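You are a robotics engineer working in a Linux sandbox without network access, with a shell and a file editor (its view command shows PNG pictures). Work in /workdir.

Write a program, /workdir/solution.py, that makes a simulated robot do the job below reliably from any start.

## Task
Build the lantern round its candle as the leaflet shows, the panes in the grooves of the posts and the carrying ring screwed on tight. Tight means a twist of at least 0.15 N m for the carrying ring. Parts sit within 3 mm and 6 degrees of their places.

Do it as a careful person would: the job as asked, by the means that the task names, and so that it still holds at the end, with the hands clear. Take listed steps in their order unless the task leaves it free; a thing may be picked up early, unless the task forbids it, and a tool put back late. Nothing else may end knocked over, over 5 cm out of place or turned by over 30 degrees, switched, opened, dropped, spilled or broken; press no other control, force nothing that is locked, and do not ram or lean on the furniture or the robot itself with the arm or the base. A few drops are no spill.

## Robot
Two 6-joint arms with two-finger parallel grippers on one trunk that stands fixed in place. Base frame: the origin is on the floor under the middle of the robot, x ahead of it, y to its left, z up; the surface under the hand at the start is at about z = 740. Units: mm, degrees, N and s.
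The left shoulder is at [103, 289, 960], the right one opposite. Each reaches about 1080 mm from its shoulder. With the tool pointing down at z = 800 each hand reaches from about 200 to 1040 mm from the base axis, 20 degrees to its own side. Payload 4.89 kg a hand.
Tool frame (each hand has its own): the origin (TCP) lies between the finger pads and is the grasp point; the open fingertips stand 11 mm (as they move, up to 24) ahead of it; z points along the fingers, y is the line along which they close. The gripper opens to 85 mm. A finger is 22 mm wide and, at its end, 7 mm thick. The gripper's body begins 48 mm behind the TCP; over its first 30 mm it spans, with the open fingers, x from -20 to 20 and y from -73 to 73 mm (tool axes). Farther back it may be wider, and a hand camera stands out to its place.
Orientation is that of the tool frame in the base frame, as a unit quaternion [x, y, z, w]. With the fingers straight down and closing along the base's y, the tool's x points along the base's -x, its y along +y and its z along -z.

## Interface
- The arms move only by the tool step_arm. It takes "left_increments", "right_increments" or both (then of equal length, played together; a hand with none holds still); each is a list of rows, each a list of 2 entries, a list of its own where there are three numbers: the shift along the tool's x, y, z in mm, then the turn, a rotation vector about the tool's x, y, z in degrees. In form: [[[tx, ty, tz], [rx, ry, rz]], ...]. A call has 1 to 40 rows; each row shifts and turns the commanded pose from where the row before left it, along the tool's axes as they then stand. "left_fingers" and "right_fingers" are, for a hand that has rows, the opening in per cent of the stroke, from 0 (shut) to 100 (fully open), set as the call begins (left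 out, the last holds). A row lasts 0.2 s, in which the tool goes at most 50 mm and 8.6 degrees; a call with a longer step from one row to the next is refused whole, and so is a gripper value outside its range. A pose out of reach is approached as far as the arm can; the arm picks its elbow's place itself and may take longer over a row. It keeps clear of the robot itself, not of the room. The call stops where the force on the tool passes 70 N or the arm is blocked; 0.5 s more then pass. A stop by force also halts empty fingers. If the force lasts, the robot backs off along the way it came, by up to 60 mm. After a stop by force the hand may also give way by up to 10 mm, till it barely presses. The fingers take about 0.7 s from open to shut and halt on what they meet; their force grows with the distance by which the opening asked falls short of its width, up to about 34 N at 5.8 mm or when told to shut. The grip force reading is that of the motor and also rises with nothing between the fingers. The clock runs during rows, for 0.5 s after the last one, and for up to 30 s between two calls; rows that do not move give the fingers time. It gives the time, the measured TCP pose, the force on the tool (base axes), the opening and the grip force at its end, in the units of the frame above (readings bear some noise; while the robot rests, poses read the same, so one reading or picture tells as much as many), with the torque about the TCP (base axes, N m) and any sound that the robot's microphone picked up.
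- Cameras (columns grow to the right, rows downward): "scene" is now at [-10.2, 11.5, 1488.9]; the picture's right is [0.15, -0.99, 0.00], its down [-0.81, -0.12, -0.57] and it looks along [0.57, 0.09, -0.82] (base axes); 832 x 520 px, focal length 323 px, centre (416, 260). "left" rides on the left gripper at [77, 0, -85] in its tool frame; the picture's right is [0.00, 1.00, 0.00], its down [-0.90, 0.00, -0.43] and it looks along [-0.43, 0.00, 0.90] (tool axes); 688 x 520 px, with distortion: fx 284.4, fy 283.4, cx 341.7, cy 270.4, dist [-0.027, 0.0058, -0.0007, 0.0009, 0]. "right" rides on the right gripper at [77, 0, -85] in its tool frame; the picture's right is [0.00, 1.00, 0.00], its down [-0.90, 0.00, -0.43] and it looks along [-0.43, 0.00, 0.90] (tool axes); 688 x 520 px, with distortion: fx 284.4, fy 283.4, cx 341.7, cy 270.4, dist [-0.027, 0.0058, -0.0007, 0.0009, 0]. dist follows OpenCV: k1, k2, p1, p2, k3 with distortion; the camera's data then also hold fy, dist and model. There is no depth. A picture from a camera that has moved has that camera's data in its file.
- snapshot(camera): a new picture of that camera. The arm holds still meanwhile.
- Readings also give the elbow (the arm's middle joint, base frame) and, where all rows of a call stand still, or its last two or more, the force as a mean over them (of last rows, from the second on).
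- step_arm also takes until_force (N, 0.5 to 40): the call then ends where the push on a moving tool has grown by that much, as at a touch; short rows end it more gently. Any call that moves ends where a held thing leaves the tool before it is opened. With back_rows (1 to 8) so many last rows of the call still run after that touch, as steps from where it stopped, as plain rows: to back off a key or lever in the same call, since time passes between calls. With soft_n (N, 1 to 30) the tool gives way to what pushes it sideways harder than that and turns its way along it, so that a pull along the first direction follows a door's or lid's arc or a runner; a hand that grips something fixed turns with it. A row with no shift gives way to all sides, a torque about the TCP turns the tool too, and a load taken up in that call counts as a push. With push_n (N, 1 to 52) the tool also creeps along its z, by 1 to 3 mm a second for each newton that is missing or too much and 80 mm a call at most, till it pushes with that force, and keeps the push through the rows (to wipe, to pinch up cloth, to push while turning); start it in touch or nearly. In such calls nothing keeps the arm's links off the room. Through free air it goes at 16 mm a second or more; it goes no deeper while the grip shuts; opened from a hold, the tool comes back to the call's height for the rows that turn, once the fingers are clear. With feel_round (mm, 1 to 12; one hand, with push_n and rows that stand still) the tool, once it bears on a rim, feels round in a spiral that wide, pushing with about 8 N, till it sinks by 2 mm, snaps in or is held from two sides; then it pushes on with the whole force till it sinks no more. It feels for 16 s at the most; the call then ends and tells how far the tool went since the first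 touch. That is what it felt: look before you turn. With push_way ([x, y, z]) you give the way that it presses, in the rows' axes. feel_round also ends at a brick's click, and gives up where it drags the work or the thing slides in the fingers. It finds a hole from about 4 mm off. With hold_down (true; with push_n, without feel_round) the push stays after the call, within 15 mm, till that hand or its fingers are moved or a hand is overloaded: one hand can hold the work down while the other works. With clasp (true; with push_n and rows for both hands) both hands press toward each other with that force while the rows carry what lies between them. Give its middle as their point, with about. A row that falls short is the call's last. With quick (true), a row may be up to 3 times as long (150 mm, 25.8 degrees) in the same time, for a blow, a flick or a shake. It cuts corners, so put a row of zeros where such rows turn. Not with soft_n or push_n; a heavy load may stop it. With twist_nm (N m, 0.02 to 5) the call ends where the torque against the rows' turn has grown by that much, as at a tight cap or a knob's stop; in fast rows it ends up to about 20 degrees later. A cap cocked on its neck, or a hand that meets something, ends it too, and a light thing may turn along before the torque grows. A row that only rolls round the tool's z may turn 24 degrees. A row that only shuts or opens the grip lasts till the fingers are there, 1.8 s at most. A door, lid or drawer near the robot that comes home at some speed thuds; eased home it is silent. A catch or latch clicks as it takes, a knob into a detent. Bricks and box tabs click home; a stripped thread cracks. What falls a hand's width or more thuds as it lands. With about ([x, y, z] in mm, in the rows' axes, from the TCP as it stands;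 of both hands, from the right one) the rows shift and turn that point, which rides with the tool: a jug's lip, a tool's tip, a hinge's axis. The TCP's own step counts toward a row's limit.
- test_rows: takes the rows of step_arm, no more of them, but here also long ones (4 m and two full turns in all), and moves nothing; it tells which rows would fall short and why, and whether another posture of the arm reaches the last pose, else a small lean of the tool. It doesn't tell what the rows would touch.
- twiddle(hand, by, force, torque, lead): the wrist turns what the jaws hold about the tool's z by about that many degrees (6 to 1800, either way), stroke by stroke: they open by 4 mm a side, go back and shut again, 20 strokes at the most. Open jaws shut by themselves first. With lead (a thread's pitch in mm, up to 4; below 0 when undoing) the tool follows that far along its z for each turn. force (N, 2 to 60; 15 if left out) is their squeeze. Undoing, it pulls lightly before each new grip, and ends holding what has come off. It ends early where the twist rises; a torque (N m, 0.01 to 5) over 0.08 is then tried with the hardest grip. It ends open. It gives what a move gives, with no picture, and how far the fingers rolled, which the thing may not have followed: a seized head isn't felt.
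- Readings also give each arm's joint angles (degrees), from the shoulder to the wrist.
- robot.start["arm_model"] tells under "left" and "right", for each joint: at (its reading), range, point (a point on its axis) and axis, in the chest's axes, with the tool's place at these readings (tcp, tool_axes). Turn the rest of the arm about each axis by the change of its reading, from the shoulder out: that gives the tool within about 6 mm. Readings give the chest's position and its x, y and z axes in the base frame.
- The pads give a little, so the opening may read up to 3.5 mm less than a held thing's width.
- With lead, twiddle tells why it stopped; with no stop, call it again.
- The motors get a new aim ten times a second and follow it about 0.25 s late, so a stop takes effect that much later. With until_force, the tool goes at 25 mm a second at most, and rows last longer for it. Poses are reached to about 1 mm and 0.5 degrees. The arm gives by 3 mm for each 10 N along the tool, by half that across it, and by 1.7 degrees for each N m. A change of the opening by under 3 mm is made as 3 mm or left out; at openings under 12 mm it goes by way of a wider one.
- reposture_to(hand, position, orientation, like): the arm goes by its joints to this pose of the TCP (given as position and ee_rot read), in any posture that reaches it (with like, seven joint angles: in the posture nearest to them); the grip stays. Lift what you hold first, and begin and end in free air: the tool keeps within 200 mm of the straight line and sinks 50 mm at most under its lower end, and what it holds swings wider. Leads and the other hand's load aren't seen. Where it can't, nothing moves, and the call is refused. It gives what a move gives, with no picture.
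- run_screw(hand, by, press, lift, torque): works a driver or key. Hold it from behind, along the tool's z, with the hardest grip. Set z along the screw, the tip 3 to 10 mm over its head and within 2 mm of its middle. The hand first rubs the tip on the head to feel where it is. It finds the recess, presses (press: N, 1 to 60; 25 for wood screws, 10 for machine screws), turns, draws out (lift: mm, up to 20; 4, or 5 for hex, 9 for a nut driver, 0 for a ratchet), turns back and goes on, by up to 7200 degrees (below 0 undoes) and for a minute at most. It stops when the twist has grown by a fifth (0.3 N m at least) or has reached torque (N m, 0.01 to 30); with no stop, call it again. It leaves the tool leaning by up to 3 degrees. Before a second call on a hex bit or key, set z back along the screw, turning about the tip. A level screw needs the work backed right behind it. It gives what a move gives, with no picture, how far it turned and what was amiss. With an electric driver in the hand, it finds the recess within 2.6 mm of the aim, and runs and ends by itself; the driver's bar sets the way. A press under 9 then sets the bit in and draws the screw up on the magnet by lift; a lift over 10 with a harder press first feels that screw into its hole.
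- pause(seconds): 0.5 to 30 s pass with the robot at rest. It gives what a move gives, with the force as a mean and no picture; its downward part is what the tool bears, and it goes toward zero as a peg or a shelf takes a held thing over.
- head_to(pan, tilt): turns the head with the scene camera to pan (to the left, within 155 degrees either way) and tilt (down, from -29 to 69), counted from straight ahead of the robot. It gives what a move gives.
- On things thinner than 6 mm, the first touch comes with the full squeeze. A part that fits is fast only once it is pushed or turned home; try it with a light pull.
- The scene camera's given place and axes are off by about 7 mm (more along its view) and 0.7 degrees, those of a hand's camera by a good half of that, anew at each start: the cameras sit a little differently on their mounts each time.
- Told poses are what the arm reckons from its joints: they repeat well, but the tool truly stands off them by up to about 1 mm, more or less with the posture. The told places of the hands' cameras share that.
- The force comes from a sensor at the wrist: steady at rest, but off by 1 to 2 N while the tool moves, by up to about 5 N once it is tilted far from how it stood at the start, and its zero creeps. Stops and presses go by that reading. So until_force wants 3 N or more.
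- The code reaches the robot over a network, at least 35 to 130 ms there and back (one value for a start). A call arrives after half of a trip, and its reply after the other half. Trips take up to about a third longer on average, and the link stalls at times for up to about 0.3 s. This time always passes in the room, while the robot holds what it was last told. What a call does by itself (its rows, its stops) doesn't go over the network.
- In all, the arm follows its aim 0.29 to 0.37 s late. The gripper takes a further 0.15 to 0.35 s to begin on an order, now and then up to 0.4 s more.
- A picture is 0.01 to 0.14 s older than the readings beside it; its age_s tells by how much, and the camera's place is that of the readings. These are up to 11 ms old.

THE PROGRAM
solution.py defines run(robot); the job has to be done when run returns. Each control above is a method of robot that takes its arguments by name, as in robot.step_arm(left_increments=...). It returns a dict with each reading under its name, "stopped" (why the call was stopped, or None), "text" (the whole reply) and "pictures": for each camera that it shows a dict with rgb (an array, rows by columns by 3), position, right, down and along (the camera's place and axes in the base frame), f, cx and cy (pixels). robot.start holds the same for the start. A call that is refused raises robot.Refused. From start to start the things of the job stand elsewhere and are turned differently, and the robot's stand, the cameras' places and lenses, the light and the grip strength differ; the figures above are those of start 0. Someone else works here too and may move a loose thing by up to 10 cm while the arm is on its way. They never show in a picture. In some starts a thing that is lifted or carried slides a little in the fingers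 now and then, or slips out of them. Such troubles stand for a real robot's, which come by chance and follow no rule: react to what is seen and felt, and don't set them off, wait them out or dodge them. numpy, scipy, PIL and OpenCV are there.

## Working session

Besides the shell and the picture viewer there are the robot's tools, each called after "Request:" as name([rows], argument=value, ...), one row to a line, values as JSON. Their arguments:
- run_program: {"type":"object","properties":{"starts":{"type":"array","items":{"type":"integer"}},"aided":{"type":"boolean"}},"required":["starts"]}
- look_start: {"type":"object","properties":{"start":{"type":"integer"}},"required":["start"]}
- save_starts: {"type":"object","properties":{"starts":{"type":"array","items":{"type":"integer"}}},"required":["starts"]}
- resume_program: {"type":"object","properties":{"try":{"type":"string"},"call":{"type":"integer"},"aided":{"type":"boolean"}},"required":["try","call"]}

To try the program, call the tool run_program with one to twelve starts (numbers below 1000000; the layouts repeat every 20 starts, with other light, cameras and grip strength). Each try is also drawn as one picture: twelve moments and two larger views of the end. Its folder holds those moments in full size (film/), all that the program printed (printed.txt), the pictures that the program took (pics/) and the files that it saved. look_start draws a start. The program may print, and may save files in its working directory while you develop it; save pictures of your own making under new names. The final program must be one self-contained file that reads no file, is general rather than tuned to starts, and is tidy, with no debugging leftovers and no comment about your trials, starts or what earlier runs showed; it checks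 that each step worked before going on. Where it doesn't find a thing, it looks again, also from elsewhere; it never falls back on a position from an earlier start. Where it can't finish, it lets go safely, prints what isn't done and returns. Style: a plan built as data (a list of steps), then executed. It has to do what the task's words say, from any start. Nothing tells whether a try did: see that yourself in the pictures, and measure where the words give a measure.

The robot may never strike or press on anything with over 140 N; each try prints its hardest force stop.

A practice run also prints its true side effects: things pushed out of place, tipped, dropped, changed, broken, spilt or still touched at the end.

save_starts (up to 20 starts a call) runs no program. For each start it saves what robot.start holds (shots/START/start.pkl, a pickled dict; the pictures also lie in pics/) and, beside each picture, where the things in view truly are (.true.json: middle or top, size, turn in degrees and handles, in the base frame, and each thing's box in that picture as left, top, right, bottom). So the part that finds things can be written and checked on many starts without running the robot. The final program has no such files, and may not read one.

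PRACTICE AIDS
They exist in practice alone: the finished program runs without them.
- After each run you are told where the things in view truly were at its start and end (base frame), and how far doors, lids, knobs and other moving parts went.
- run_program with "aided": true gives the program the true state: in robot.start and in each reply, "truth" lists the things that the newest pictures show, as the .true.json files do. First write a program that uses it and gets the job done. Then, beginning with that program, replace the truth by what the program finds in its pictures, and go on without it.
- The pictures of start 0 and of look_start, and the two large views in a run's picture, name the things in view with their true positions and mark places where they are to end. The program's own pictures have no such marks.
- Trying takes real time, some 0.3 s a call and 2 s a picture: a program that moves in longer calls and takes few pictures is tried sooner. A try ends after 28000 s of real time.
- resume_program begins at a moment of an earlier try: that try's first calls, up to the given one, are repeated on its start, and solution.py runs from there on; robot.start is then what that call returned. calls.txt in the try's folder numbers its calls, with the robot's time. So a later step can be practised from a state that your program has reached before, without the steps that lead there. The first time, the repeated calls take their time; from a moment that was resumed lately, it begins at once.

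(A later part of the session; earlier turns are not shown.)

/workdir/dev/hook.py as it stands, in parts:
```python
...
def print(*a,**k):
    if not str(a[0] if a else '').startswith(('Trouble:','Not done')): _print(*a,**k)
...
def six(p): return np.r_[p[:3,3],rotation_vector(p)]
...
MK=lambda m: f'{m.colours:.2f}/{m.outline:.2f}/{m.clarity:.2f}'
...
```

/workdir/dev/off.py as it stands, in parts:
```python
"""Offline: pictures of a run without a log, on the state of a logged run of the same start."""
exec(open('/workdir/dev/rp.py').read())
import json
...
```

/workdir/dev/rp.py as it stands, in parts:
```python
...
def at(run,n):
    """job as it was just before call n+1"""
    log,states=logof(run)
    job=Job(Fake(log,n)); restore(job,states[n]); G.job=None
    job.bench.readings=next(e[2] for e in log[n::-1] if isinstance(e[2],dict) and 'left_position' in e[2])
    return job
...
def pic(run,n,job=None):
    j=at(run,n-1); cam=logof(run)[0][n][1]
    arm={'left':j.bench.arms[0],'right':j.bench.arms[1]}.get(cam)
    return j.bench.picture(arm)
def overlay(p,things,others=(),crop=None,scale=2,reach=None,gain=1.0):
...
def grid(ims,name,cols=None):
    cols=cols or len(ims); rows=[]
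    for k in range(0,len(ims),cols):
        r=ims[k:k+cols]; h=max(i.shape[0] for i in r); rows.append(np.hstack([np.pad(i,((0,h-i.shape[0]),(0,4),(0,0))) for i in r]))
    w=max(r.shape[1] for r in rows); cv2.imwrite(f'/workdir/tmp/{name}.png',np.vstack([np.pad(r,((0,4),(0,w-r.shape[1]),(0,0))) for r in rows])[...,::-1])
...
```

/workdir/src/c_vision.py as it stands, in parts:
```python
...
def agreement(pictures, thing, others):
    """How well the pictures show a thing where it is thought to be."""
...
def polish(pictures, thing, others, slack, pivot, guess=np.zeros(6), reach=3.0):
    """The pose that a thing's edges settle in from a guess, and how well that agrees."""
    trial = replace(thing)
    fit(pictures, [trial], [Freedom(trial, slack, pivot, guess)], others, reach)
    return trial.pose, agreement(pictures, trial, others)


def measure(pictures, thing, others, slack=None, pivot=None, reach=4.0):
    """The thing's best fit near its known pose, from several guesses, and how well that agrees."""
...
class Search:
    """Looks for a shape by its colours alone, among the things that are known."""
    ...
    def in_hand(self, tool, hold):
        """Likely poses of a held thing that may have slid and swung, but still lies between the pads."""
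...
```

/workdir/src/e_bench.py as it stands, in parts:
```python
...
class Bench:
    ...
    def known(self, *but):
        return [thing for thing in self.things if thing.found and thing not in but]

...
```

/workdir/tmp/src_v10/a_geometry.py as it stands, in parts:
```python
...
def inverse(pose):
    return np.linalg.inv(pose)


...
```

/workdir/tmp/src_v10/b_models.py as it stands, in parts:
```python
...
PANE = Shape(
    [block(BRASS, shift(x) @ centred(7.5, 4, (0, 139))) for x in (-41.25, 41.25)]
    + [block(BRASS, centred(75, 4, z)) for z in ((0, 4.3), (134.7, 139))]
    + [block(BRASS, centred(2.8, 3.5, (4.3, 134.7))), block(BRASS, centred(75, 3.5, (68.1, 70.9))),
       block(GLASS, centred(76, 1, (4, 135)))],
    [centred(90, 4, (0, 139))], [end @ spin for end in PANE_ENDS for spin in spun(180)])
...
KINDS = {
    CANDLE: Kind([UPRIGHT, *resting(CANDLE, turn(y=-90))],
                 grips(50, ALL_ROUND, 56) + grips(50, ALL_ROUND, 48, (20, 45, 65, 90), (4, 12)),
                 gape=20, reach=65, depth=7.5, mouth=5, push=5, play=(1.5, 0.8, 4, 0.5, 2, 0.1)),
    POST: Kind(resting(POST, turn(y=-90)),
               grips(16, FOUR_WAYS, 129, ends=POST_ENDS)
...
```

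View /workdir/tmp/t1.png

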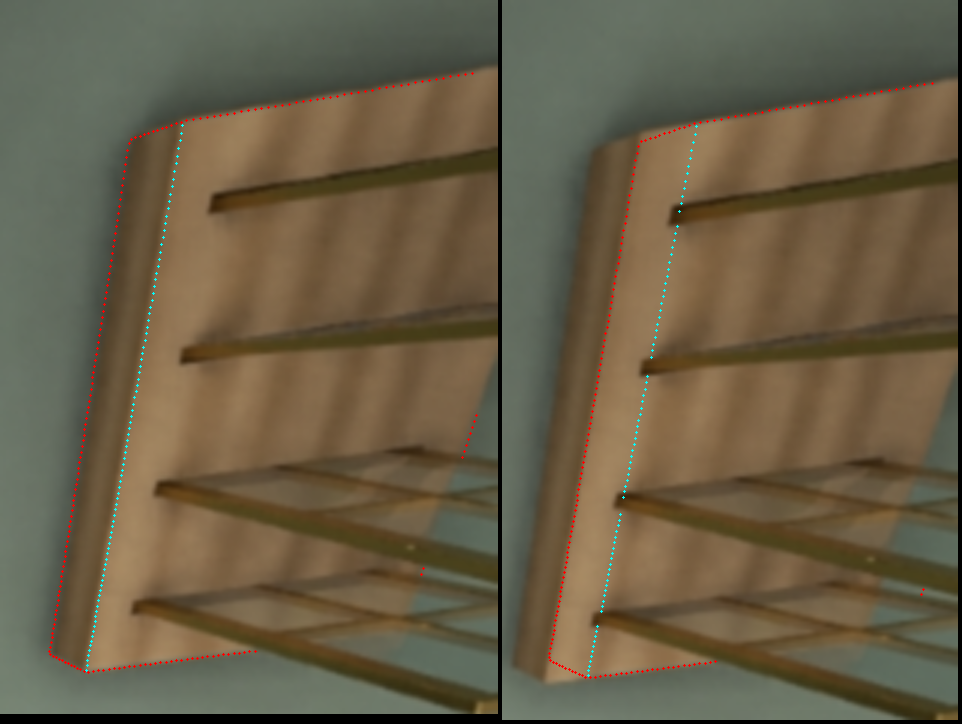

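```bash
cd /workdir; cut -c1-190 runs/054_start141/dev.txt | awk '/slide the/{f=1} f' | head -120
```

```text
[264   762] == slide the right pane down its grooves
[266   773] take left pane cost 0 tool tilt 3
[268   776]  cand pane holder 1p tumbled=False 0.91/0.88/0.65 [551. 277. 815.] 1.00 | 0.89/0.82/0.61 [550. 278. 815.] 1.00
[268   776] sight 0.89/0.90/0.59 [541.5 214.7 819.1] tilt 2.5 true [541.0, 215.0, 818.0] tilt 3 d=[ 0.5 -0.3  1.1]
[270   783]  cand pane holder 2p tumbled=False 0.90/0.80/0.62 [551. 277. 815.] 1.00 | 0.88/0.80/0.60 [550. 278. 815.] 1.00
[270   783] sight 0.90/0.83/0.63 [542.9 214.3 819.1] tilt 2.7 true [541.0, 215.0, 818.0] tilt 3 d=[ 1.9 -0.7  1.1]
[273   796] held 4.0 F 26.3 [-0.3  0.   0.6  0.   0.1  0. ]
[275   800] ## DROP pane at 0.00 [542.3 211.8 894.1]
[276   804] !! do: Trouble dropped
[277   805] == slide the right pane down its grooves
[277   805] hunt pane from [542.3 211.8 894.1]
[284   816]  cand pane 3p tumbled=False 
[284   816]  cand pane 3p tumbled=False 
[284   816]  cand pane 3p tumbled=True 0.47/0.48/0.38 [552. 223. 836.] 0.98 | 0.31/0.45/0.32 [513. 216. 842.] 0.98
[288   851] ## hunted pane 0.89/0.93/0.76 [548.5 211.  819. ] z.z=1.00 in pane holder true [549.0, 211.0, 825.0] tilt 11 d=[-0.5  0.  -6. ]
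[290   864] take left pane cost 0 tool tilt 1
[292   868] sight 0.59/0.76/0.53 [547.7 211.8 818.9] tilt 3.3 true [549.0, 211.0, 825.0] tilt 11 d=[-1.3  0.8 -6.1]
[294   872] sight 0.49/0.69/0.44 [546.2 211.9 819. ] tilt 2.3 true [549.0, 211.0, 825.0] tilt 11 d=[-2.8  0.9 -6. ]
[297   881] held 4.0 F 26.5 [-0.1  0.   0.6  0.  -0.   0. ]
[302   891] in hand seen [10.1 -0.8 -8.7 -0.  10.5  0. ] used [ 9.8 -0.8 -8.7] ag 0.94/0.99/0.88 true [543.0, -31.0, 1035.0] tilt 11 d=[-0.4 -0.6  1.7]
[304   899] feel free z 1049.1 left 0.3 F [ 0.2  0.9 -1.2]
[306   906] feel free z 1023.2 left 1.2 F [ 0.1  1.  -1.3]
[307   912] feel touch z 889.5 left 34.4 F [0.4 1.2 0.2]
[311   916] check True 0.87/0.98/0.76 free 0.86/0.98/0.76 true [539.0, 0.0, 836.0] tilt 0 d=[ 1.1 -0.9  0.9]
[311   916] == slide the far pane down its grooves
[313   924] take left pane cost 0 tool tilt 3
[315   927] sight 0.90/0.87/0.62 [546.8 252.4 819.1] tilt 2.8 true [546.0, 253.0, 818.0] tilt 3 d=[ 0.8 -0.6  1.1]
[317   931] sight 0.92/0.93/0.72 [547.5 252.  819.1] tilt 2.6 true [546.0, 253.0, 818.0] tilt 3 d=[ 1.5 -1.   1.1]
[321   941] held 4.0 F 26.1 [0.2 0.  1.  0.  0.2 0. ]
[324   947] ## DROP pane at 0.00 [550.9 252.1 894. ]
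[325   949] !! do: Trouble dropped
[326   951] == slide the far pane down its grooves
[326   951] hunt pane from [550.9 252.1 894. ]
[333   962]  cand pane 3p tumbled=False 
[333   962]  cand pane 3p tumbled=False 
[333   962]  cand pane 3p tumbled=True 
[337   998] ## hunted pane 0.83/0.86/0.62 [554.  278.8 829.8] z.z=0.91 in None true [554.0, 280.0, 828.0] tilt 25 d=[-0.  -1.2  1.8]
[337   998] ## hand over pane
[337   998] take left pane cost 238 tool tilt 68
[339  1024] sight 0.82/0.83/0.45 [554.6 279.9 829.3] tilt 24.7 true [554.0, 280.0, 828.0] tilt 25 d=[ 0.6 -0.1  1.3]
[341  1032] sight 0.86/0.79/0.49 [555.5 280.  830.6] tilt 24.6 true [554.0, 280.0, 828.0] tilt 25 d=[ 1.5 -0.   2.6]
[345  1041] held 4.0 F 26.5 [-0.   0.   0.8  0.  -0.1  0. ]
[348  1048] in hand seen [-34.8  -0.8  -0.3   0.  -33.7   0.2] used [-34.8  -0.8  -0.2] ag 0.98/0.85/0.72 true [508.0, 162.0, 1156.0] tilt 14 d=[-14.6  -4.3 -40.5]
[348  1048] take right pane cost 0 tool tilt 43
[350  1054]  cand pane 1p tumbled=False 0.52/0.82/0.64 [ 509.  161. 1115.] 0.73 | 0.80/0.44/0.37 [ 544.  168. 1115.] 0.73
[350  1054] locate pane True 1p [ 508.9  160.5 1115.5] z.z=0.73 true [508.0, 162.0, 1156.0] tilt 14 d=[  0.9  -1.5 -40.5]
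[350  1054] !! sight: Trouble the pane has moved
[350  1054] == slide the far pane down its grooves
[350  1054] ## hand over pane
[352  1062] in hand seen [-0.2  0.  -0.  -0.  -0.1  0.1] used [-0.3 -0.   0.1] ag 0.91/0.84/0.70 true [441.0, -47.0, 1165.0] tilt 10 d=[-19.5 -21.1 -32.9]
[352  1062] take right pane cost 0 tool tilt 21
[354  1065]  cand pane 1p tumbled=False 0.88/0.65/0.47 [ 436.  -60. 1132.] 0.93 | 0.77/0.62/0.48 [ 483.  -22. 1132.] 0.93
[354  1065] locate pane True 1p [ 435.6  -59.8 1132.1] z.z=0.93 true [441.0, -47.0, 1165.0] tilt 10 d=[ -5.4 -12.8 -32.9]
[354  1065] !! sight: Trouble the pane has moved
[354  1065] == slide the far pane down its grooves
[354  1065] ## hand over pane
[356  1074] in hand seen [-0.5  1.3 -0.3 -0.2 -0.2 -0.3] used [-0.5  0.6 -0.1] ag 0.94/0.65/0.58 true [536.0, 19.0, 1121.0] tilt 28 d=[-20.4 -32.2 -23. ]
[356  1074] take right pane cost 0 tool tilt 5
[358  1078]  cand pane 1p tumbled=False 0.73/0.54/0.31 [ 534.    2. 1098.] 1.00
[358  1078] sight 0.82/0.67/0.56 [ 519.   -12.4 1098.7] tilt 8.0 true [536.0, 19.0, 1121.0] tilt 28 d=[-17.  -31.4 -22.3]
[358  1078]  cand roof 1p tumbled=False 1.00/0.69/0.53 [ 524. -196.  780.] 1.00 | 1.00/0.69/0.53 [ 524. -196.  780.] 1.00
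[360  1086] locate pane True 2p [ 524.1   -9.4 1099.7] z.z=0.99 true [536.0, 19.0, 1121.0] tilt 28 d=[-11.9 -28.4 -21.3]
[360  1086] sight 0.91/0.78/0.63 [ 524.1   -9.4 1099.7] tilt 8.5 true [536.0, 19.0, 1121.0] tilt 28 d=[-11.9 -28.4 -21.3]
[367  1107] !! grasp: Trouble the fingers do not shut on the pane
[367  1107] == slide the far pane down its grooves
[367  1107] ## hand over pane
[370  1114] in hand seen [-0.6  0.4 -0.3  0.  -0.2 -0.2] used [-0.7  0.1 -0.1] ag 0.94/0.63/0.58 true [566.0, 42.0, 1154.0] tilt 28 d=[-20.1 -31.7 -23.7]
[370  1114] take right pane cost 0 tool tilt 5
[372  1120]  cand pane 1p tumbled=False 0.78/0.58/0.34 [ 577.   38. 1130.] 1.00 | 0.55/0.42/0.25 [ 551.   12. 1130.] 1.00
[372  1120] sight 0.62/0.68/0.41 [ 546.2   10.5 1130.4] tilt 6.3 true [566.0, 42.0, 1154.0] tilt 28 d=[-19.8 -31.5 -23.6]
[374  1128] locate pane True 2p [ 552.5   14.2 1130.8] z.z=0.97 true [566.0, 42.0, 1154.0] tilt 28 d=[-13.5 -27.8 -23.2]
[374  1128] sight 0.84/0.77/0.55 [ 552.5   14.2 1130.8] tilt 13.4 true [566.0, 42.0, 1154.0] tilt 28 d=[-13.5 -27.8 -23.2]
[378  1141] held 5.5 F 28.2 [-0.2  0.   1.   0.  -0.3  0. ]
[385  1165] in hand seen [-4.1 -0.7  0.4  1.2 -0.3 -0.7] used [-3.5 -0.6  0.4] ag 0.20/0.48/0.37 true [620.0, 83.0, 1046.0] tilt 39 d=[ -0.9 -29.8 -18.3]
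[387  1172] feel free z 1058.2 left 0.9 F [ 0.  -0.5 -0.2]
[389  1179] feel free z 1031.9 left 0.6 F [-1.   0.  -0.5]
[390  1182] feel touch z 977.4 left 112.5 F [-0.5 -2.4  0.2]
[391  1186] miss (0, 0)
[394  1188] in hand seen [-6.1 -0.6  1.1  1.3 -0.7 -1. ] used [-5.7 -0.6  1.1] ag 0.20/0.48/0.37 true [621.0, 79.0, 1047.0] tilt 38 d=[ -1.5 -28.7 -19.4]
[396  1195] feel free z 1059.0 left 0.9 F [ 0.1 -0.6 -0.1]
[399  1202] feel free z 1033.2 left 0.8 F [-0.1  0.   0. ]
[400  1206] feel touch z 973.5 left 107.9 F [-0.2 -3.1 -0.3]
[401  1210] miss (0, 1.5)
[404  1212] in hand seen [-9.  -0.5  1.7  1.5 -1.1 -1.1] used [-8.7 -0.5  1.7] ag 0.21/0.42/0.31 true [621.0, 79.0, 1048.0] tilt 36 d=[ -1.9 -27.8 -20.4]
[406  1221] feel free z 1059.8 left 0.9 F [ 0.  -0.4  0. ]
[409  1228] feel free z 1034.8 left 1.0 F [-0.1  0.4 -0.5]
[410  1232] feel touch z 970.6 left 104.3 F [-0.6 -2.8 -0.5]
[411  1236] miss (0, -1.5)
[411  1236] ## straighten
[456  1338] in hand seen [-9.2 -1.2  2.2  1.8 -0.4 -1.1] used [-8.9 -1.1  2.2] ag 0.21/0.42/0.30 true [621.0, 74.0, 1046.0] tilt 42 d=[ -1.8 -25.3 -17. ]
[458  1346] feel free z 1060.3 left 1.6 F [ 0.1 -1.   0. ]
[463  1355] feel free z 1034.9 left 2.4 F [-0.2 -0.4 -0.1]
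[464  1359] feel touch z 976.9 left 110.1 F [-0.3 -2.4  0.9]
[465  1363] miss (0, 0)
[468  1365] in hand seen [-9.9 -1.1  0.5  1.7  1.5 -1.1] used [-9.6 -1.1  0.5] ag 0.22/0.47/0.32 true [620.0, 73.0, 1047.0] tilt 40 d=[ -2.2 -21.7 -17.3]
[470  1373] feel free z 1057.6 left 2.3 F [ 0.  -0.6  0.2]
[473  1380] feel free z 1032.1 left 2.1 F [-0.4 -0.7 -0.4]
[474  1384] feel touch z 956.6 left 91.9 F [-1.1 -2.7  0.6]
[475  1389] miss (0, 1.5)
[478  1391] in hand seen [-12.8  -1.    0.4   1.6   1.   -0.9] used [-12.6  -1.    0.4] ag 0.27/0.42/0.31 true [620.0, 74.0, 1052.0] tilt 28 d=[ -2.8 -22.6 -23.1]
[480  1399] feel free z 1058.2 left 1.7 F [-0.5  0.   0.2]
[483  1406] feel free z 1032.5 left 2.8 F [-0.4 -0.6  0.1]
[484  1410] feel touch z 950.9 left 86.2 F [-0.4 -3.6 -0.2]
[485  1415] miss (0, -1.5)
[488  1417] in hand seen [-12.5  -0.7   0.5   1.4   1.5  -0.5] used [-12.2  -0.7   0.5] ag 0.25/0.47/0.33 true [620.0, 72.0, 1053.0] tilt 28 d=[ -2.7 -23.2 -23.7]
[490  1424] feel free z 1058.2 left 1.9 F [ 0.2 -0.7  0.1]
[493  1431] feel free z 1032.9 left 2.3 F [-0.8  0.1  0.2]
[494  1436] feel touch z 950.4 left 85.7 F [-0.4 -3.5  0. ]
[496  1442] miss (1.5, 0)
[499  1444] in hand seen [-12.3  -0.3   0.8   1.3   1.8  -0.6] used [-12.   -0.3   0.8] ag 0.25/0.46/0.34 true [623.0, 72.0, 1053.0] tilt 27 d=[ -2.5 -22.5 -24.4]
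[501  1451] feel free z 1058.6 left 1.1 F [-0.5 -0.3  0.7]
[504  1458] feel free z 1032.5 left 1.4 F [ 0.  -0.3  0.6]
[505  1463] feel touch z 950.7 left 85.8 F [-0.8 -4.3  0.1]
[506  1468] miss (-1.5, 0)
[509  1469] in hand seen [-12.4  -0.5   1.5   1.2   1.5  -0.4] used [-12.2  -0.5   1.5] ag 0.27/0.50/0.37 true [622.0, 73.0, 1054.0] tilt 27 d=[ -2.2 -22.5 -25.3]
[511  1477] feel free z 1059.9 left 0.8 F [-0.7 -0.5  0.4]
[514  1484] feel free z 1033.5 left 2.1 F [-0.4 -0.4 -0.1]
[515  1491] feel touch z 896.1 left 30.4 F [-0.1 -3.5  0.1]
[519  1495] check False 0.40/0.54/0.28 free 0.71/0.89/0.70 true [591.0, 47.0, 841.0] tilt 5 d=[-1.8 -0.  -7.5]
[519  1495] !! do: Trouble the pane is not seen in its place
```

```bash
cd /workdir; cat src/d_motion.py
```

```text
# ---------------------------------------------------------------- the arms

STROKE = 85.0
CAMERA = shift(77, 0, -85) @ turn(y=-25.5) @ turn(z=90)
UPPER_ARM, FOREARM, WRIST_OFFSET, WRIST_LINK, HAND_LENGTH = 425.0, 392.2, 134.0, 99.7, 242.0
LITTER = 190.0    # the most that a lost part may stand over the table
SAG = 34.0        # how far a carried part may slide down in the fingers
PARKING = [(400, 520, 1120), (330, 700, 1120), (130, 720, 1150)]
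STILL = [[0.0, 0.0, 0.0], [0.0, 0.0, 0.0]]


def fingertip(opening):
    """How far the fingertips stand ahead of the TCP."""
    return np.sqrt(57.0 ** 2 - (opening / 2 - 5.5) ** 2) - 33.0


def hand_boxes(opening):
    """The gripper in the tool frame; the last box is its camera."""
    inner, tip = opening / 2, fingertip(opening)
    knuckle = np.array([0, inner + 19, tip - 47])
    pivot = np.array([0, 50 + opening / 12, -66 - opening / 4])
    finger = np.array([box((-11, 11), (inner, inner + 7.5), (tip - 38, tip)),
                       box((-14, 14), (inner + 2, inner + 15), (tip - 52, tip - 29)),
                       beam(knuckle, pivot, np.array([1.0, 0, 0]), 25, 39)])
    return np.array([*finger, *turn(z=180) @ finger, centred(40, 84, (-80, -54)), centred(76, 84, (-145, -72)),
                     box((-58, -30), (-19, 19), (-128, -81)), box((30, 102), (-23, 23), (-130, -70))])


def edge_on(watcher, worker):
    """From 0 up: how much too flatly one hand's camera sees the plane between the other's fingers."""
    return np.maximum(0, 0.6 - np.abs(unit((watcher @ CAMERA - worker)[..., :3, 3]) @ worker[:3, 1]))


def swept(start, end, fractions, extra_turns=0):
    """Poses between two tool poses; the roll round the tool may take the long way."""
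    relative = inverse(start) @ end
    lean = unit(np.cross(UP, relative[:3, 2])) * angle(UP, relative[:3, 2])
    roll = heading((turn(*-lean) @ relative)[:3, 0]) + 360 * extra_turns
    poses = np.array([start @ turn(*lean * f) @ turn(z=roll * f) for f in fractions])
    poses[:, :3, 3] = start[:3, 3] + np.outer(fractions, end[:3, 3] - start[:3, 3])
    return poses


def eased(rows):
    """Fractions of a move that takes at least so many rows, gentle at both ends."""
    count = int(np.ceil(rows)) + 2
    paces = np.minimum(3, np.minimum(np.arange(1, count + 1), np.arange(count, 0, -1)))
    return np.cumsum(paces) / paces.sum()


class Arm:
    def __init__(self, bench, name):
        self.bench, self.name, self.camera = bench, name, Camera()
        self.side = 1 if name == 'left' else -1
        model = bench.robot.start['arm_model'][name]
        self.shoulder = np.add(model['point'][0], bench.readings['chest position'])
        self.parking = np.array([shift(x, y * self.side, z) @ DOWN for x, y, z in PARKING])
        self.aim = self.pose
        self.load = self.hold = self.held_width = None

    def reading(self, key):
        return np.array(self.bench.readings[f'{self.name}_{key}'], float)

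    @property
    def pose(self):
        pose = shift(*self.reading('position'))
        pose[:3, :3] = Rotation.from_quat(self.reading('ee_rot')).as_matrix()
        return self.camera.offset @ pose

    @property
    def opening(self):
        return float(np.clip(self.reading('opening'), 0, STROKE))

    @property
    def other(self):
        return next(arm for arm in self.bench.arms if arm is not self)

    def posture(self, poses):
        """For tool poses: whether each is within easy reach, the last joint, the links' boxes."""
        x, z = poses[..., :3, 0], poses[..., :3, 2]
        wrist = poses[..., :3, 3] - HAND_LENGTH * z
        out = wrist - self.shoulder
        radius = np.maximum(length(out[..., :2]), WRIST_OFFSET)
        swing = np.arctan2(out[..., 1], out[..., 0]) + self.side * np.arcsin(WRIST_OFFSET / radius)
        ahead = np.stack([np.cos(swing), np.sin(swing), 0 * swing], -1)
        normal = np.cross(UP, ahead)
        inward = -self.side * normal
        link = unit(np.cross(z, normal))
        bend = wrist - WRIST_LINK * link
        far, high = ((bend - self.shoulder) * ahead).sum(-1), bend[..., 2] - self.shoulder[2]
        fold = np.arccos(np.clip((far ** 2 + high ** 2 - UPPER_ARM ** 2 - FOREARM ** 2)
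                                 / (2 * UPPER_ARM * FOREARM), -1, 1))
        lift = np.arctan2(far, high) - np.arctan2(FOREARM * np.sin(fold), UPPER_ARM + FOREARM * np.cos(fold))
        droop = np.degrees(lift + fold - np.arctan2(-link[..., 2], (link * ahead).sum(-1)))
        roll = np.degrees(np.arctan2((np.cross(x, link) * z).sum(-1), -(x * link).sum(-1)))
        easy = ((radius > 230) & (np.abs(self.side * np.degrees(swing) - 27) < 82) & (np.degrees(lift) < 70)
                & (np.abs(np.degrees(fold) - 90) < 64) & (np.abs(droop - 105) < 115)
                & (np.abs((z * normal).sum(-1)) < 0.9) & (np.abs(roll) < 170))
        elbow = self.shoulder + UPPER_ARM * (np.sin(lift)[..., None] * ahead + np.cos(lift)[..., None] * UP)
        links = [beam(self.shoulder + 138 * inward, elbow + 138 * inward, normal, 120),
                 beam(elbow - 70 * inward, elbow + 210 * inward, ahead, 125),
                 beam(elbow + 7 * inward, bend - 127 * inward, normal, 100),
                 beam(bend - 185 * inward, bend, link, 90),
                 beam(bend - 60 * link, wrist, normal, 86),
                 beam(wrist - 60 * z, wrist + 100 * z, link, 80)]
        return easy, roll, grown(np.stack(links, -3), 8)

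    def body(self, poses, opening=None, load=None):
        """Boxes round the arm and hand at these tool poses, and round a load, also as it would hang lower."""
        hand = hand_boxes(self.opening if opening is None else opening)
        boxes = [self.posture(poses)[2], poses[..., None, :, :] @ hand]
        if load is not None:
            boxes += [shift(z=-sag) @ poses[..., None, :, :] @ load for sag in (0, SAG)]
        return np.concatenate(boxes, -3)

    def room(self, poses, opening=None, load=None, ignore=(), keep_off=()):
        """The clearance of the arm at each pose; -99 out of reach."""
        easy = self.posture(poses)[0]
        gaps = np.full(len(poses), -99.0)
        if easy.any():
            movers = self.body(poses[easy], opening, load)
            fixed = np.vstack([self.bench.obstacles(self, ignore), np.reshape(keep_off, (-1, 4, 4))])
            gaps[easy] = np.concatenate([clearance(movers[k:k + 200], fixed) for k in range(0, len(movers), 200)])
        return gaps

    def carried(self):
        """The boxes of the held part in the tool frame."""
        return self.hold @ self.load.shape.boxes if self.load else None

    # ---- moving

    def play(self, path, opening=None, rest=0, **guard):
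        """Plays tool poses as rows; tells why they were stopped, if they were."""
        steps = inverse(np.array([self.aim, *path[:-1]])) @ path
        rows = [[step[:3, 3].tolist(), rotation_vector(step).tolist()] for step in steps] + [STILL] * rest
        if opening is not None:
            guard[f'{self.name}_fingers'] = float(np.clip(100 * opening / STROKE, 0, 100))
        for first in range(0, len(rows), 40):
            reply = self.bench.call('step_arm', **{f'{self.name}_increments': rows[first:first + 40]}, **guard)
            if reply['stopped'] or 'out of reach' in reply['text']:
                return reply['stopped'] or 'its aim is out of reach'
        return None

    def follow(self, path, opening=None, rest=0, **guard):
        """Moves along tool poses; tells whether the guard ended the move."""
        self.check_load()
        begin, stopped = self.aim, self.play(path, opening, rest, **guard)
        felt = bool(stopped and guard and 'out of reach' not in stopped)
        self.aim = self.nearest(begin, path[-1]) if felt else self.pose if stopped else path[-1]
        if not stopped and not guard and length(self.reading('wrist_force')) > 25:
            self.retrace(begin, path)
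            stopped = 'it pressed on something'
        if not stopped and self.astray() > 1:
            self.play(self.aim[None], rest=3)
        astray = self.astray()
        if astray > 1:
            self.aim = self.pose
        self.check_load(stopped)
        if stopped and not felt or not stopped and astray > 3:
            raise Trouble(f'the {self.name} arm was stopped: {stopped or "it fell short"}')
        return felt

    def astray(self):
        """How far the tool is off its aim; up to 1 is usual."""
        error = inverse(self.aim) @ self.pose
        return max(length(error[:3, 3]) / 3.5, length(rotation_vector(error)) / 2)

    def retrace(self, begin, path):
        """Backs along the path to well before where the tool is held up."""
        back = np.array([*path[::-1], begin])
        reached = length(back[:, :3, 3] - self.pose[:3, 3]).argmin()
        far = reached + np.argmax(np.append(length(back[reached:-1, :3, 3] - self.pose[:3, 3]) > 25, True))
        self.aim = self.pose if self.play(back[:far + 1]) else back[far]

    def nearest(self, begin, end):
        """Where the aim stays on a straight move that was ended early."""
        way = end[:3, 3] - begin[:3, 3]
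        if length(rotation_vector(inverse(begin) @ end)) > 2:
            return self.pose
        done = (self.pose[:3, 3] - begin[:3, 3]) @ way / max(way @ way, 1e-9)
        return swept(begin, end, [done])[0]

    def check_load(self, stopped=None):
        if self.load is None:
            return
        self.load.pose = self.pose @ self.hold
        if 'left the tool' in (stopped or '') or self.opening < self.held_width - 3:
            lost, self.load, self.aim = self.load, None, self.pose
            lost.found = False
            raise Trouble(f'the {lost.name} slipped out of the fingers')

    def leg(self, start, end, pace):
        """A straight move at pace mm a row, rolling the way that the last joint allows."""
        for extra_turns in (0, 1, -1):
            coarse = swept(start, end, np.linspace(0, 1, 9), extra_turns)
            if np.abs(np.diff(self.posture(coarse)[1])).max() < 120:
                break
        turned = length(rotation_vector(inverse(coarse[:-1]) @ coarse[1:])).sum()
        rows = max(length(end[:3, 3] - start[:3, 3]) / pace, turned / 8.0)
        return swept(start, end, eased(rows), extra_turns)

    def line(self, goal, pace=15.0, opening=None, rest=0):
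        self.follow(self.leg(self.aim, goal, pace), opening, rest)

    def feel(self, goal, force, pace=3.0):
        """Moves straight toward goal till the push grows by force; tells whether it did."""
        rows = int(length(goal[:3, 3] - self.aim[:3, 3]) / pace) + 1
        return self.follow(swept(self.aim, goal, np.arange(1, rows + 1) / rows), until_force=force)

    def grip(self, opening):
        self.follow(self.aim[None], opening)

    def route(self, goal, opening=None):
        """The shortest clear way to goal among straight ones with a few corners.

        Near the ends each piece of the arm may be as close to each obstacle as it is there.
        """
        load, opening, fixed = self.carried(), max(self.opening, opening or 0), self.bench.obstacles(self)
        ends = self.body(np.array([self.aim, goal]), opening, load)
        snug = np.minimum(separations(ends, fixed), 8) - 1
        strained = not self.posture(self.aim)[0]

        def clear(poses):
            boxes = self.body(poses, opening, load)
            away = np.maximum(length(boxes[:, None, :, :3, 3] - ends[:, :, :3, 3]) - 60, 0)
            return ((self.posture(poses)[0] | strained & (away[:, 0].max(1) == 0)).all()
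                    and (separations(boxes, fixed) >= np.minimum(16, (snug + away[..., None] / 6).min(1))).all())

        for stops in detours(self.aim, goal) if snug[1].min() > -5 and self.posture(goal)[0] else ():
            path = np.vstack([self.leg(a, b, 25.0 if self.load else 40.0)
                              for a, b in itertools.pairwise([self.aim, *stops, goal])])
            if clear(path[2::5]) and clear(path) and clear(
                    np.array([swept(a, b, [0.5])[0] for a, b in itertools.pairwise(path)])):
                return path
        raise Trouble(f'the {self.name} arm finds no clear way')

    def travel(self, goal, opening=None, **guard):
        """Goes to goal round all that is known; the other arm makes way if need be."""
        try:
            path = self.route(goal, opening)
        except Trouble:
            self.other.park(self.body(swept(self.aim, goal, np.linspace(0, 1, 6))))
            path = self.route(goal, opening)
        if self.follow(path, opening, rest=1, **guard):
            self.line(self.aim @ shift(z=-20))
            raise Trouble(f'the {self.name} hand met something')
        self.aim = swept(self.aim, self.pose, [0.25])[0]
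        if length(self.aim[:3, 3] - goal[:3, 3]) > 1.5:
            self.line(goal, rest=1)

    def settle(self, goal, spot):
        """Goes to goal and trims the aim till the spot of the tool frame stands where it should."""
        self.line(goal, 8.0)
        for _ in range(3):
            error = (moved(goal, spot[None]) - moved(self.pose, spot[None]))[0]
            if np.abs(error[:2]).max() < 0.55:
                break
            self.follow((shift(*error) @ self.aim)[None])

    def rise(self):
        """Lifts the hand, feeling its way, till it is above all that may lie on the table."""
        boxes = [*self.aim @ hand_boxes(self.opening), *(self.load.boxes if self.load else ())]
        lift = self.bench.level + LITTER + 15 - bottom(boxes)
        if lift > 5:
            ways = np.vstack([UP, circle(0.25, 1, 8), circle(0.6, 1, 8)])
            paths = np.array([[shift(*lift * share * way) @ self.aim for share in (0.15, 0.3, 0.5, 0.75, 1)]
                              for way in ways])
            gaps = self.room(paths.reshape(-1, 4, 4), load=self.carried()).reshape(len(ways), -1).min(1)
            with suppress(Trouble):
                self.feel(paths[np.minimum(gaps, 3).argmax(), -1], 12, 5.0)

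    def park(self, keep_off=(), second=False):
        """Goes to the first of its waiting places that is clear; the other arm goes first if it is in the way."""
        room = self.room(self.parking, STROKE, self.carried(), keep_off=keep_off)
        there = length((self.parking - self.aim)[:, :3, 3]) < 5
        best, opening = (np.minimum(room, 30) + 5 * there).argmax(), None if self.load else STROKE
        if there[best]:
            return
        try:
            path = self.route(self.parking[best], opening)
        except Trouble:
            if second:
                raise
            self.other.park(second=True)
            path = self.route(self.parking[best], opening)
        self.follow(path, opening)


def detours(start, goal):
    """Lists of corner poses between start and goal, the short and low ones first."""
    def at_height(pose, z):
        return [shift(z=z - pose[2, 3]) @ pose] if z > pose[2, 3] + 5 else []

    def cost(stops):
        points = np.array([pose[:3, 3] for pose in (start, *stops, goal)])
        return length(np.diff(points, axis=0)).sum() + 25 * len(stops)

    def beside(pose):
        return shift(*RANDOM.normal(0, 25, 2), RANDOM.uniform(0, 40)) @ pose if RANDOM.random() < 0.4 else pose

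    heights = sorted({start[2, 3] + rise for rise in (0, 25, 60, 110, 170, 250, 340)}
                     | {goal[2, 3] + rise for rise in (0, 25, 60, 110)})
    ways = [[]] + [at_height(start, z) + at_height(goal, z) for z in heights]
    for z in RANDOM.choice(heights, 300):
        corner = (start, goal)[RANDOM.integers(2)].copy()
        mix = RANDOM.uniform(-0.1, 1.1)
        corner[:2, 3] = mix * start[:2, 3] + (1 - mix) * goal[:2, 3] + RANDOM.normal(0, 80, 2)
        corner[2, 3] = z
        first, last = beside(start), beside(goal)
        stops = [first, *at_height(first, z), *[corner] * (RANDOM.random() < 0.7), *at_height(last, z), last]
        ways.append([stop for stop in stops if stop is not start and stop is not goal])
    return sorted(ways, key=cost)
```

```bash
cd /workdir; cat > tmp/t1.py <<'E'
exec(open('/workdir/dev/rp.py').read())
run='054_start141'
j=at(run,347); b=j.bench; p=pic(run,348)
arm=b.arms[0]; part=arm.load; part.pose=arm.pose@arm.hold
play=KINDS[PANE].play; others=b.known(part)
print(MK(agreement([p],part,others)))
pose,m=measure([p],part,others,play,arm.pose); print(MK(m), six(inverse(arm.pose)@pose@inverse(arm.hold)))
ims=[overlay(p,[replace(part,pose=pose)],others,crop=(0,0,688,520),scale=1)]
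for guess in Search([p], part.shape, others, b.table).in_hand(arm.pose, arm.hold)[:3]:
    s=polish([p], replace(part, pose=guess), others, np.multiply(play, (1, 1, 1, 1, 2, 1)), arm.pose)
    print(MK(s[1]), six(inverse(arm.pose)@s[0]@inverse(arm.hold)))
    ims.append(overlay(p,[replace(part,pose=s[0])],others,crop=(0,0,688,520),scale=1))
j2=at(run,348); ims.append(overlay(p,[j2.bench.arms[0].load],others,crop=(0,0,688,520),scale=1))
grid(ims[:1]+ims[-1:],'t1',2)
E
python3 tmp/t1.py
```

```text
0.85/0.55/0.39
0.88/0.84/0.66 [-1.7 -0.6  0.3  0.1 -0.4 -0.1]
0.97/0.84/0.67 [  5.9  -0.5  14.   -0.  -17.8   0. ]
0.92/0.85/0.65 [ -5.7  -0.6   4.3  -0.  -21.2   0.2]
```

View /workdir/tmp/t1.png

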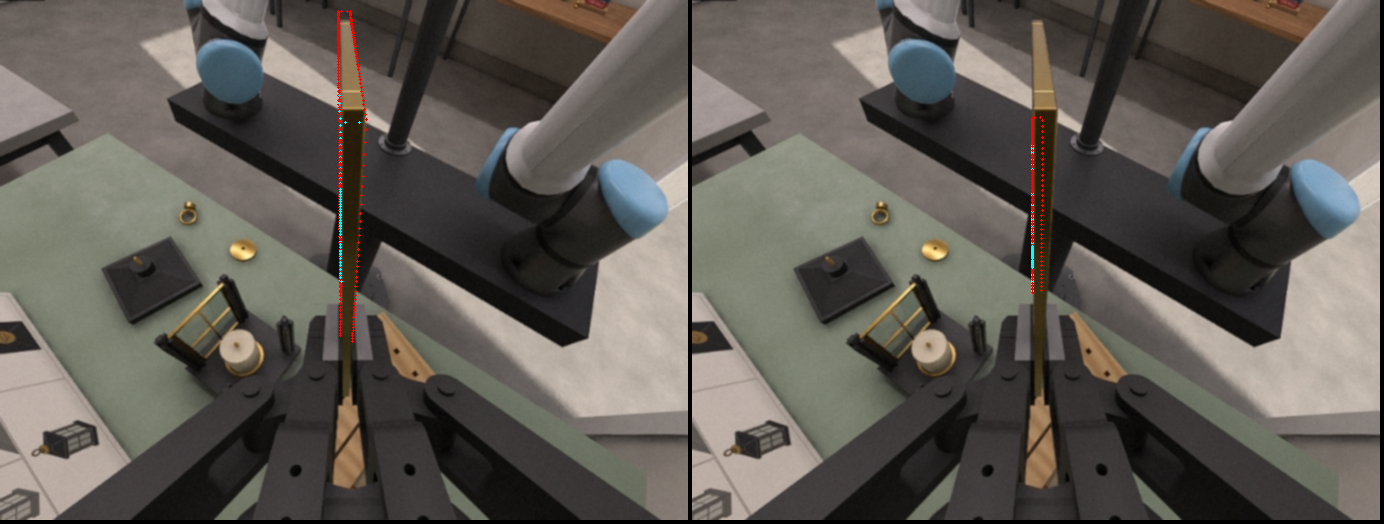

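```bash
cd /workdir; cut -c1-190 runs/054_start141/dev.txt | awk '/^\[519/{f=1} f' | head -30; grep -h "in hand seen" runs/04[0-9]_*/dev.txt runs/037*/dev.txt | sed 's/.*ag \([0-9.]*\)\/\([0-9.]*\)\/.*/\1 \2/' | awk '{m=($1<$2)?$1:$2; print m}' | sort -n | head -30 | tr '\n' ' '
```

```text
[519  1495] check False 0.40/0.54/0.28 free 0.71/0.89/0.70 true [591.0, 47.0, 841.0] tilt 5 d=[-1.8 -0.  -7.5]
[519  1495] !! do: Trouble the pane is not seen in its place
[520  1503] == slide the far pane down its grooves
[520  1503] hunt pane from [589.2  47.  833.5]
[527  1524]  cand pane 3p tumbled=False 
[527  1524]  cand pane 3p tumbled=False 
[527  1524]  cand pane 3p tumbled=True 
[533  1565]  cand pane 1p tumbled=False 0.00/0.00/0.00 [540. 263. 744.] -0.00
[533  1565]  cand pane 1p tumbled=False 0.31/0.80/0.54 [519. 255. 770.] 0.00
[533  1565]  cand pane 1p tumbled=True 0.82/0.64/0.55 [650.  95. 812.] 0.55 | 0.69/0.78/0.63 [630.  89. 819.] 0.73
[544  1636]  cand pane 1p tumbled=False 0.62/0.66/0.56 [777. 156. 744.] -0.00 | 0.47/0.31/0.22 [668. 108. 744.] -0.00
[544  1636]  cand pane 1p tumbled=False 0.62/0.67/0.58 [759. 138. 770.] -0.00 | 0.62/0.66/0.58 [759. 139. 770.] -0.00
[544  1636]  cand pane 1p tumbled=True 0.59/0.55/0.46 [650. 134. 813.] 0.99 | 0.50/0.69/0.55 [670. 129. 807.] 0.80
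[555  1688]  cand pane 1p tumbled=False 0.91/0.77/0.72 [ 605. -144.  744.] 0.00 | 0.80/0.57/0.25 [ 643. -137.  744.] 0.00
[568  1726]  cand pane 1p tumbled=False 0.08/0.44/0.14 [686. 278. 744.] -0.00 | 0.00/0.24/0.08 [666. 254. 744.] -0.00
[568  1726]  cand pane 1p tumbled=False 0.00/0.00/0.00 [668. 232. 770.] 0.00 | 0.00/0.00/0.00 [641. 221. 770.] -0.00
[568  1726]  cand pane 1p tumbled=True 0.00/0.00/0.00 [593. 115. 811.] 0.21 | 0.00/0.00/0.00 [631. 205. 796.] 0.01
[571  1749]  cand pane 1p tumbled=False 0.00/0.23/0.07 [542.  11. 744.] -0.00 | 0.00/0.00/0.00 [529.   9. 744.] 0.00
[571  1749]  cand pane 1p tumbled=False 0.71/0.56/0.25 [531.  13. 770.] -0.00 | 0.70/0.38/0.15 [531. -18. 770.] -0.00
[571  1749]  cand pane 1p tumbled=True 0.74/0.44/0.26 [568.  13. 829.] 0.49 | 0.76/0.50/0.24 [586.  35. 840.] 0.99
[581  1807]  cand pane 1p tumbled=False 
[581  1807]  cand pane 1p tumbled=False 
[581  1807]  cand pane 1p tumbled=True 0.36/0.71/0.53 [521. 273. 846.] 0.77 | 0.51/0.25/0.13 [546. 283. 838.] 0.72
[588  1848]  cand pane 1p tumbled=False 
[588  1848]  cand pane 1p tumbled=False 
[588  1848]  cand pane 1p tumbled=True 0.00/0.00/0.00 [608.  45. 856.] 0.88
[591  1870]  cand pane 1p tumbled=False 
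[591  1870]  cand pane 1p tumbled=False 
[591  1870]  cand pane 1p tumbled=True 0.59/0.84/0.82 [521. 268. 848.] 0.53 | 0.26/0.49/0.42 [567. 262. 847.] 0.67
[595  1891] !! hunt: Stuck the pane is not found
0.52 0.66 0.68 0.70 0.71 0.71 0.71 0.72 0.72 0.72 0.72 0.72 0.72 0.73 0.73 0.73 0.73 0.73 0.73 0.74 0.74 0.74 0.74 0.74 0.74 0.74 0.74 0.74 0.74 0.75 grep: runs/037*/dev.txt: No such file or directory
```

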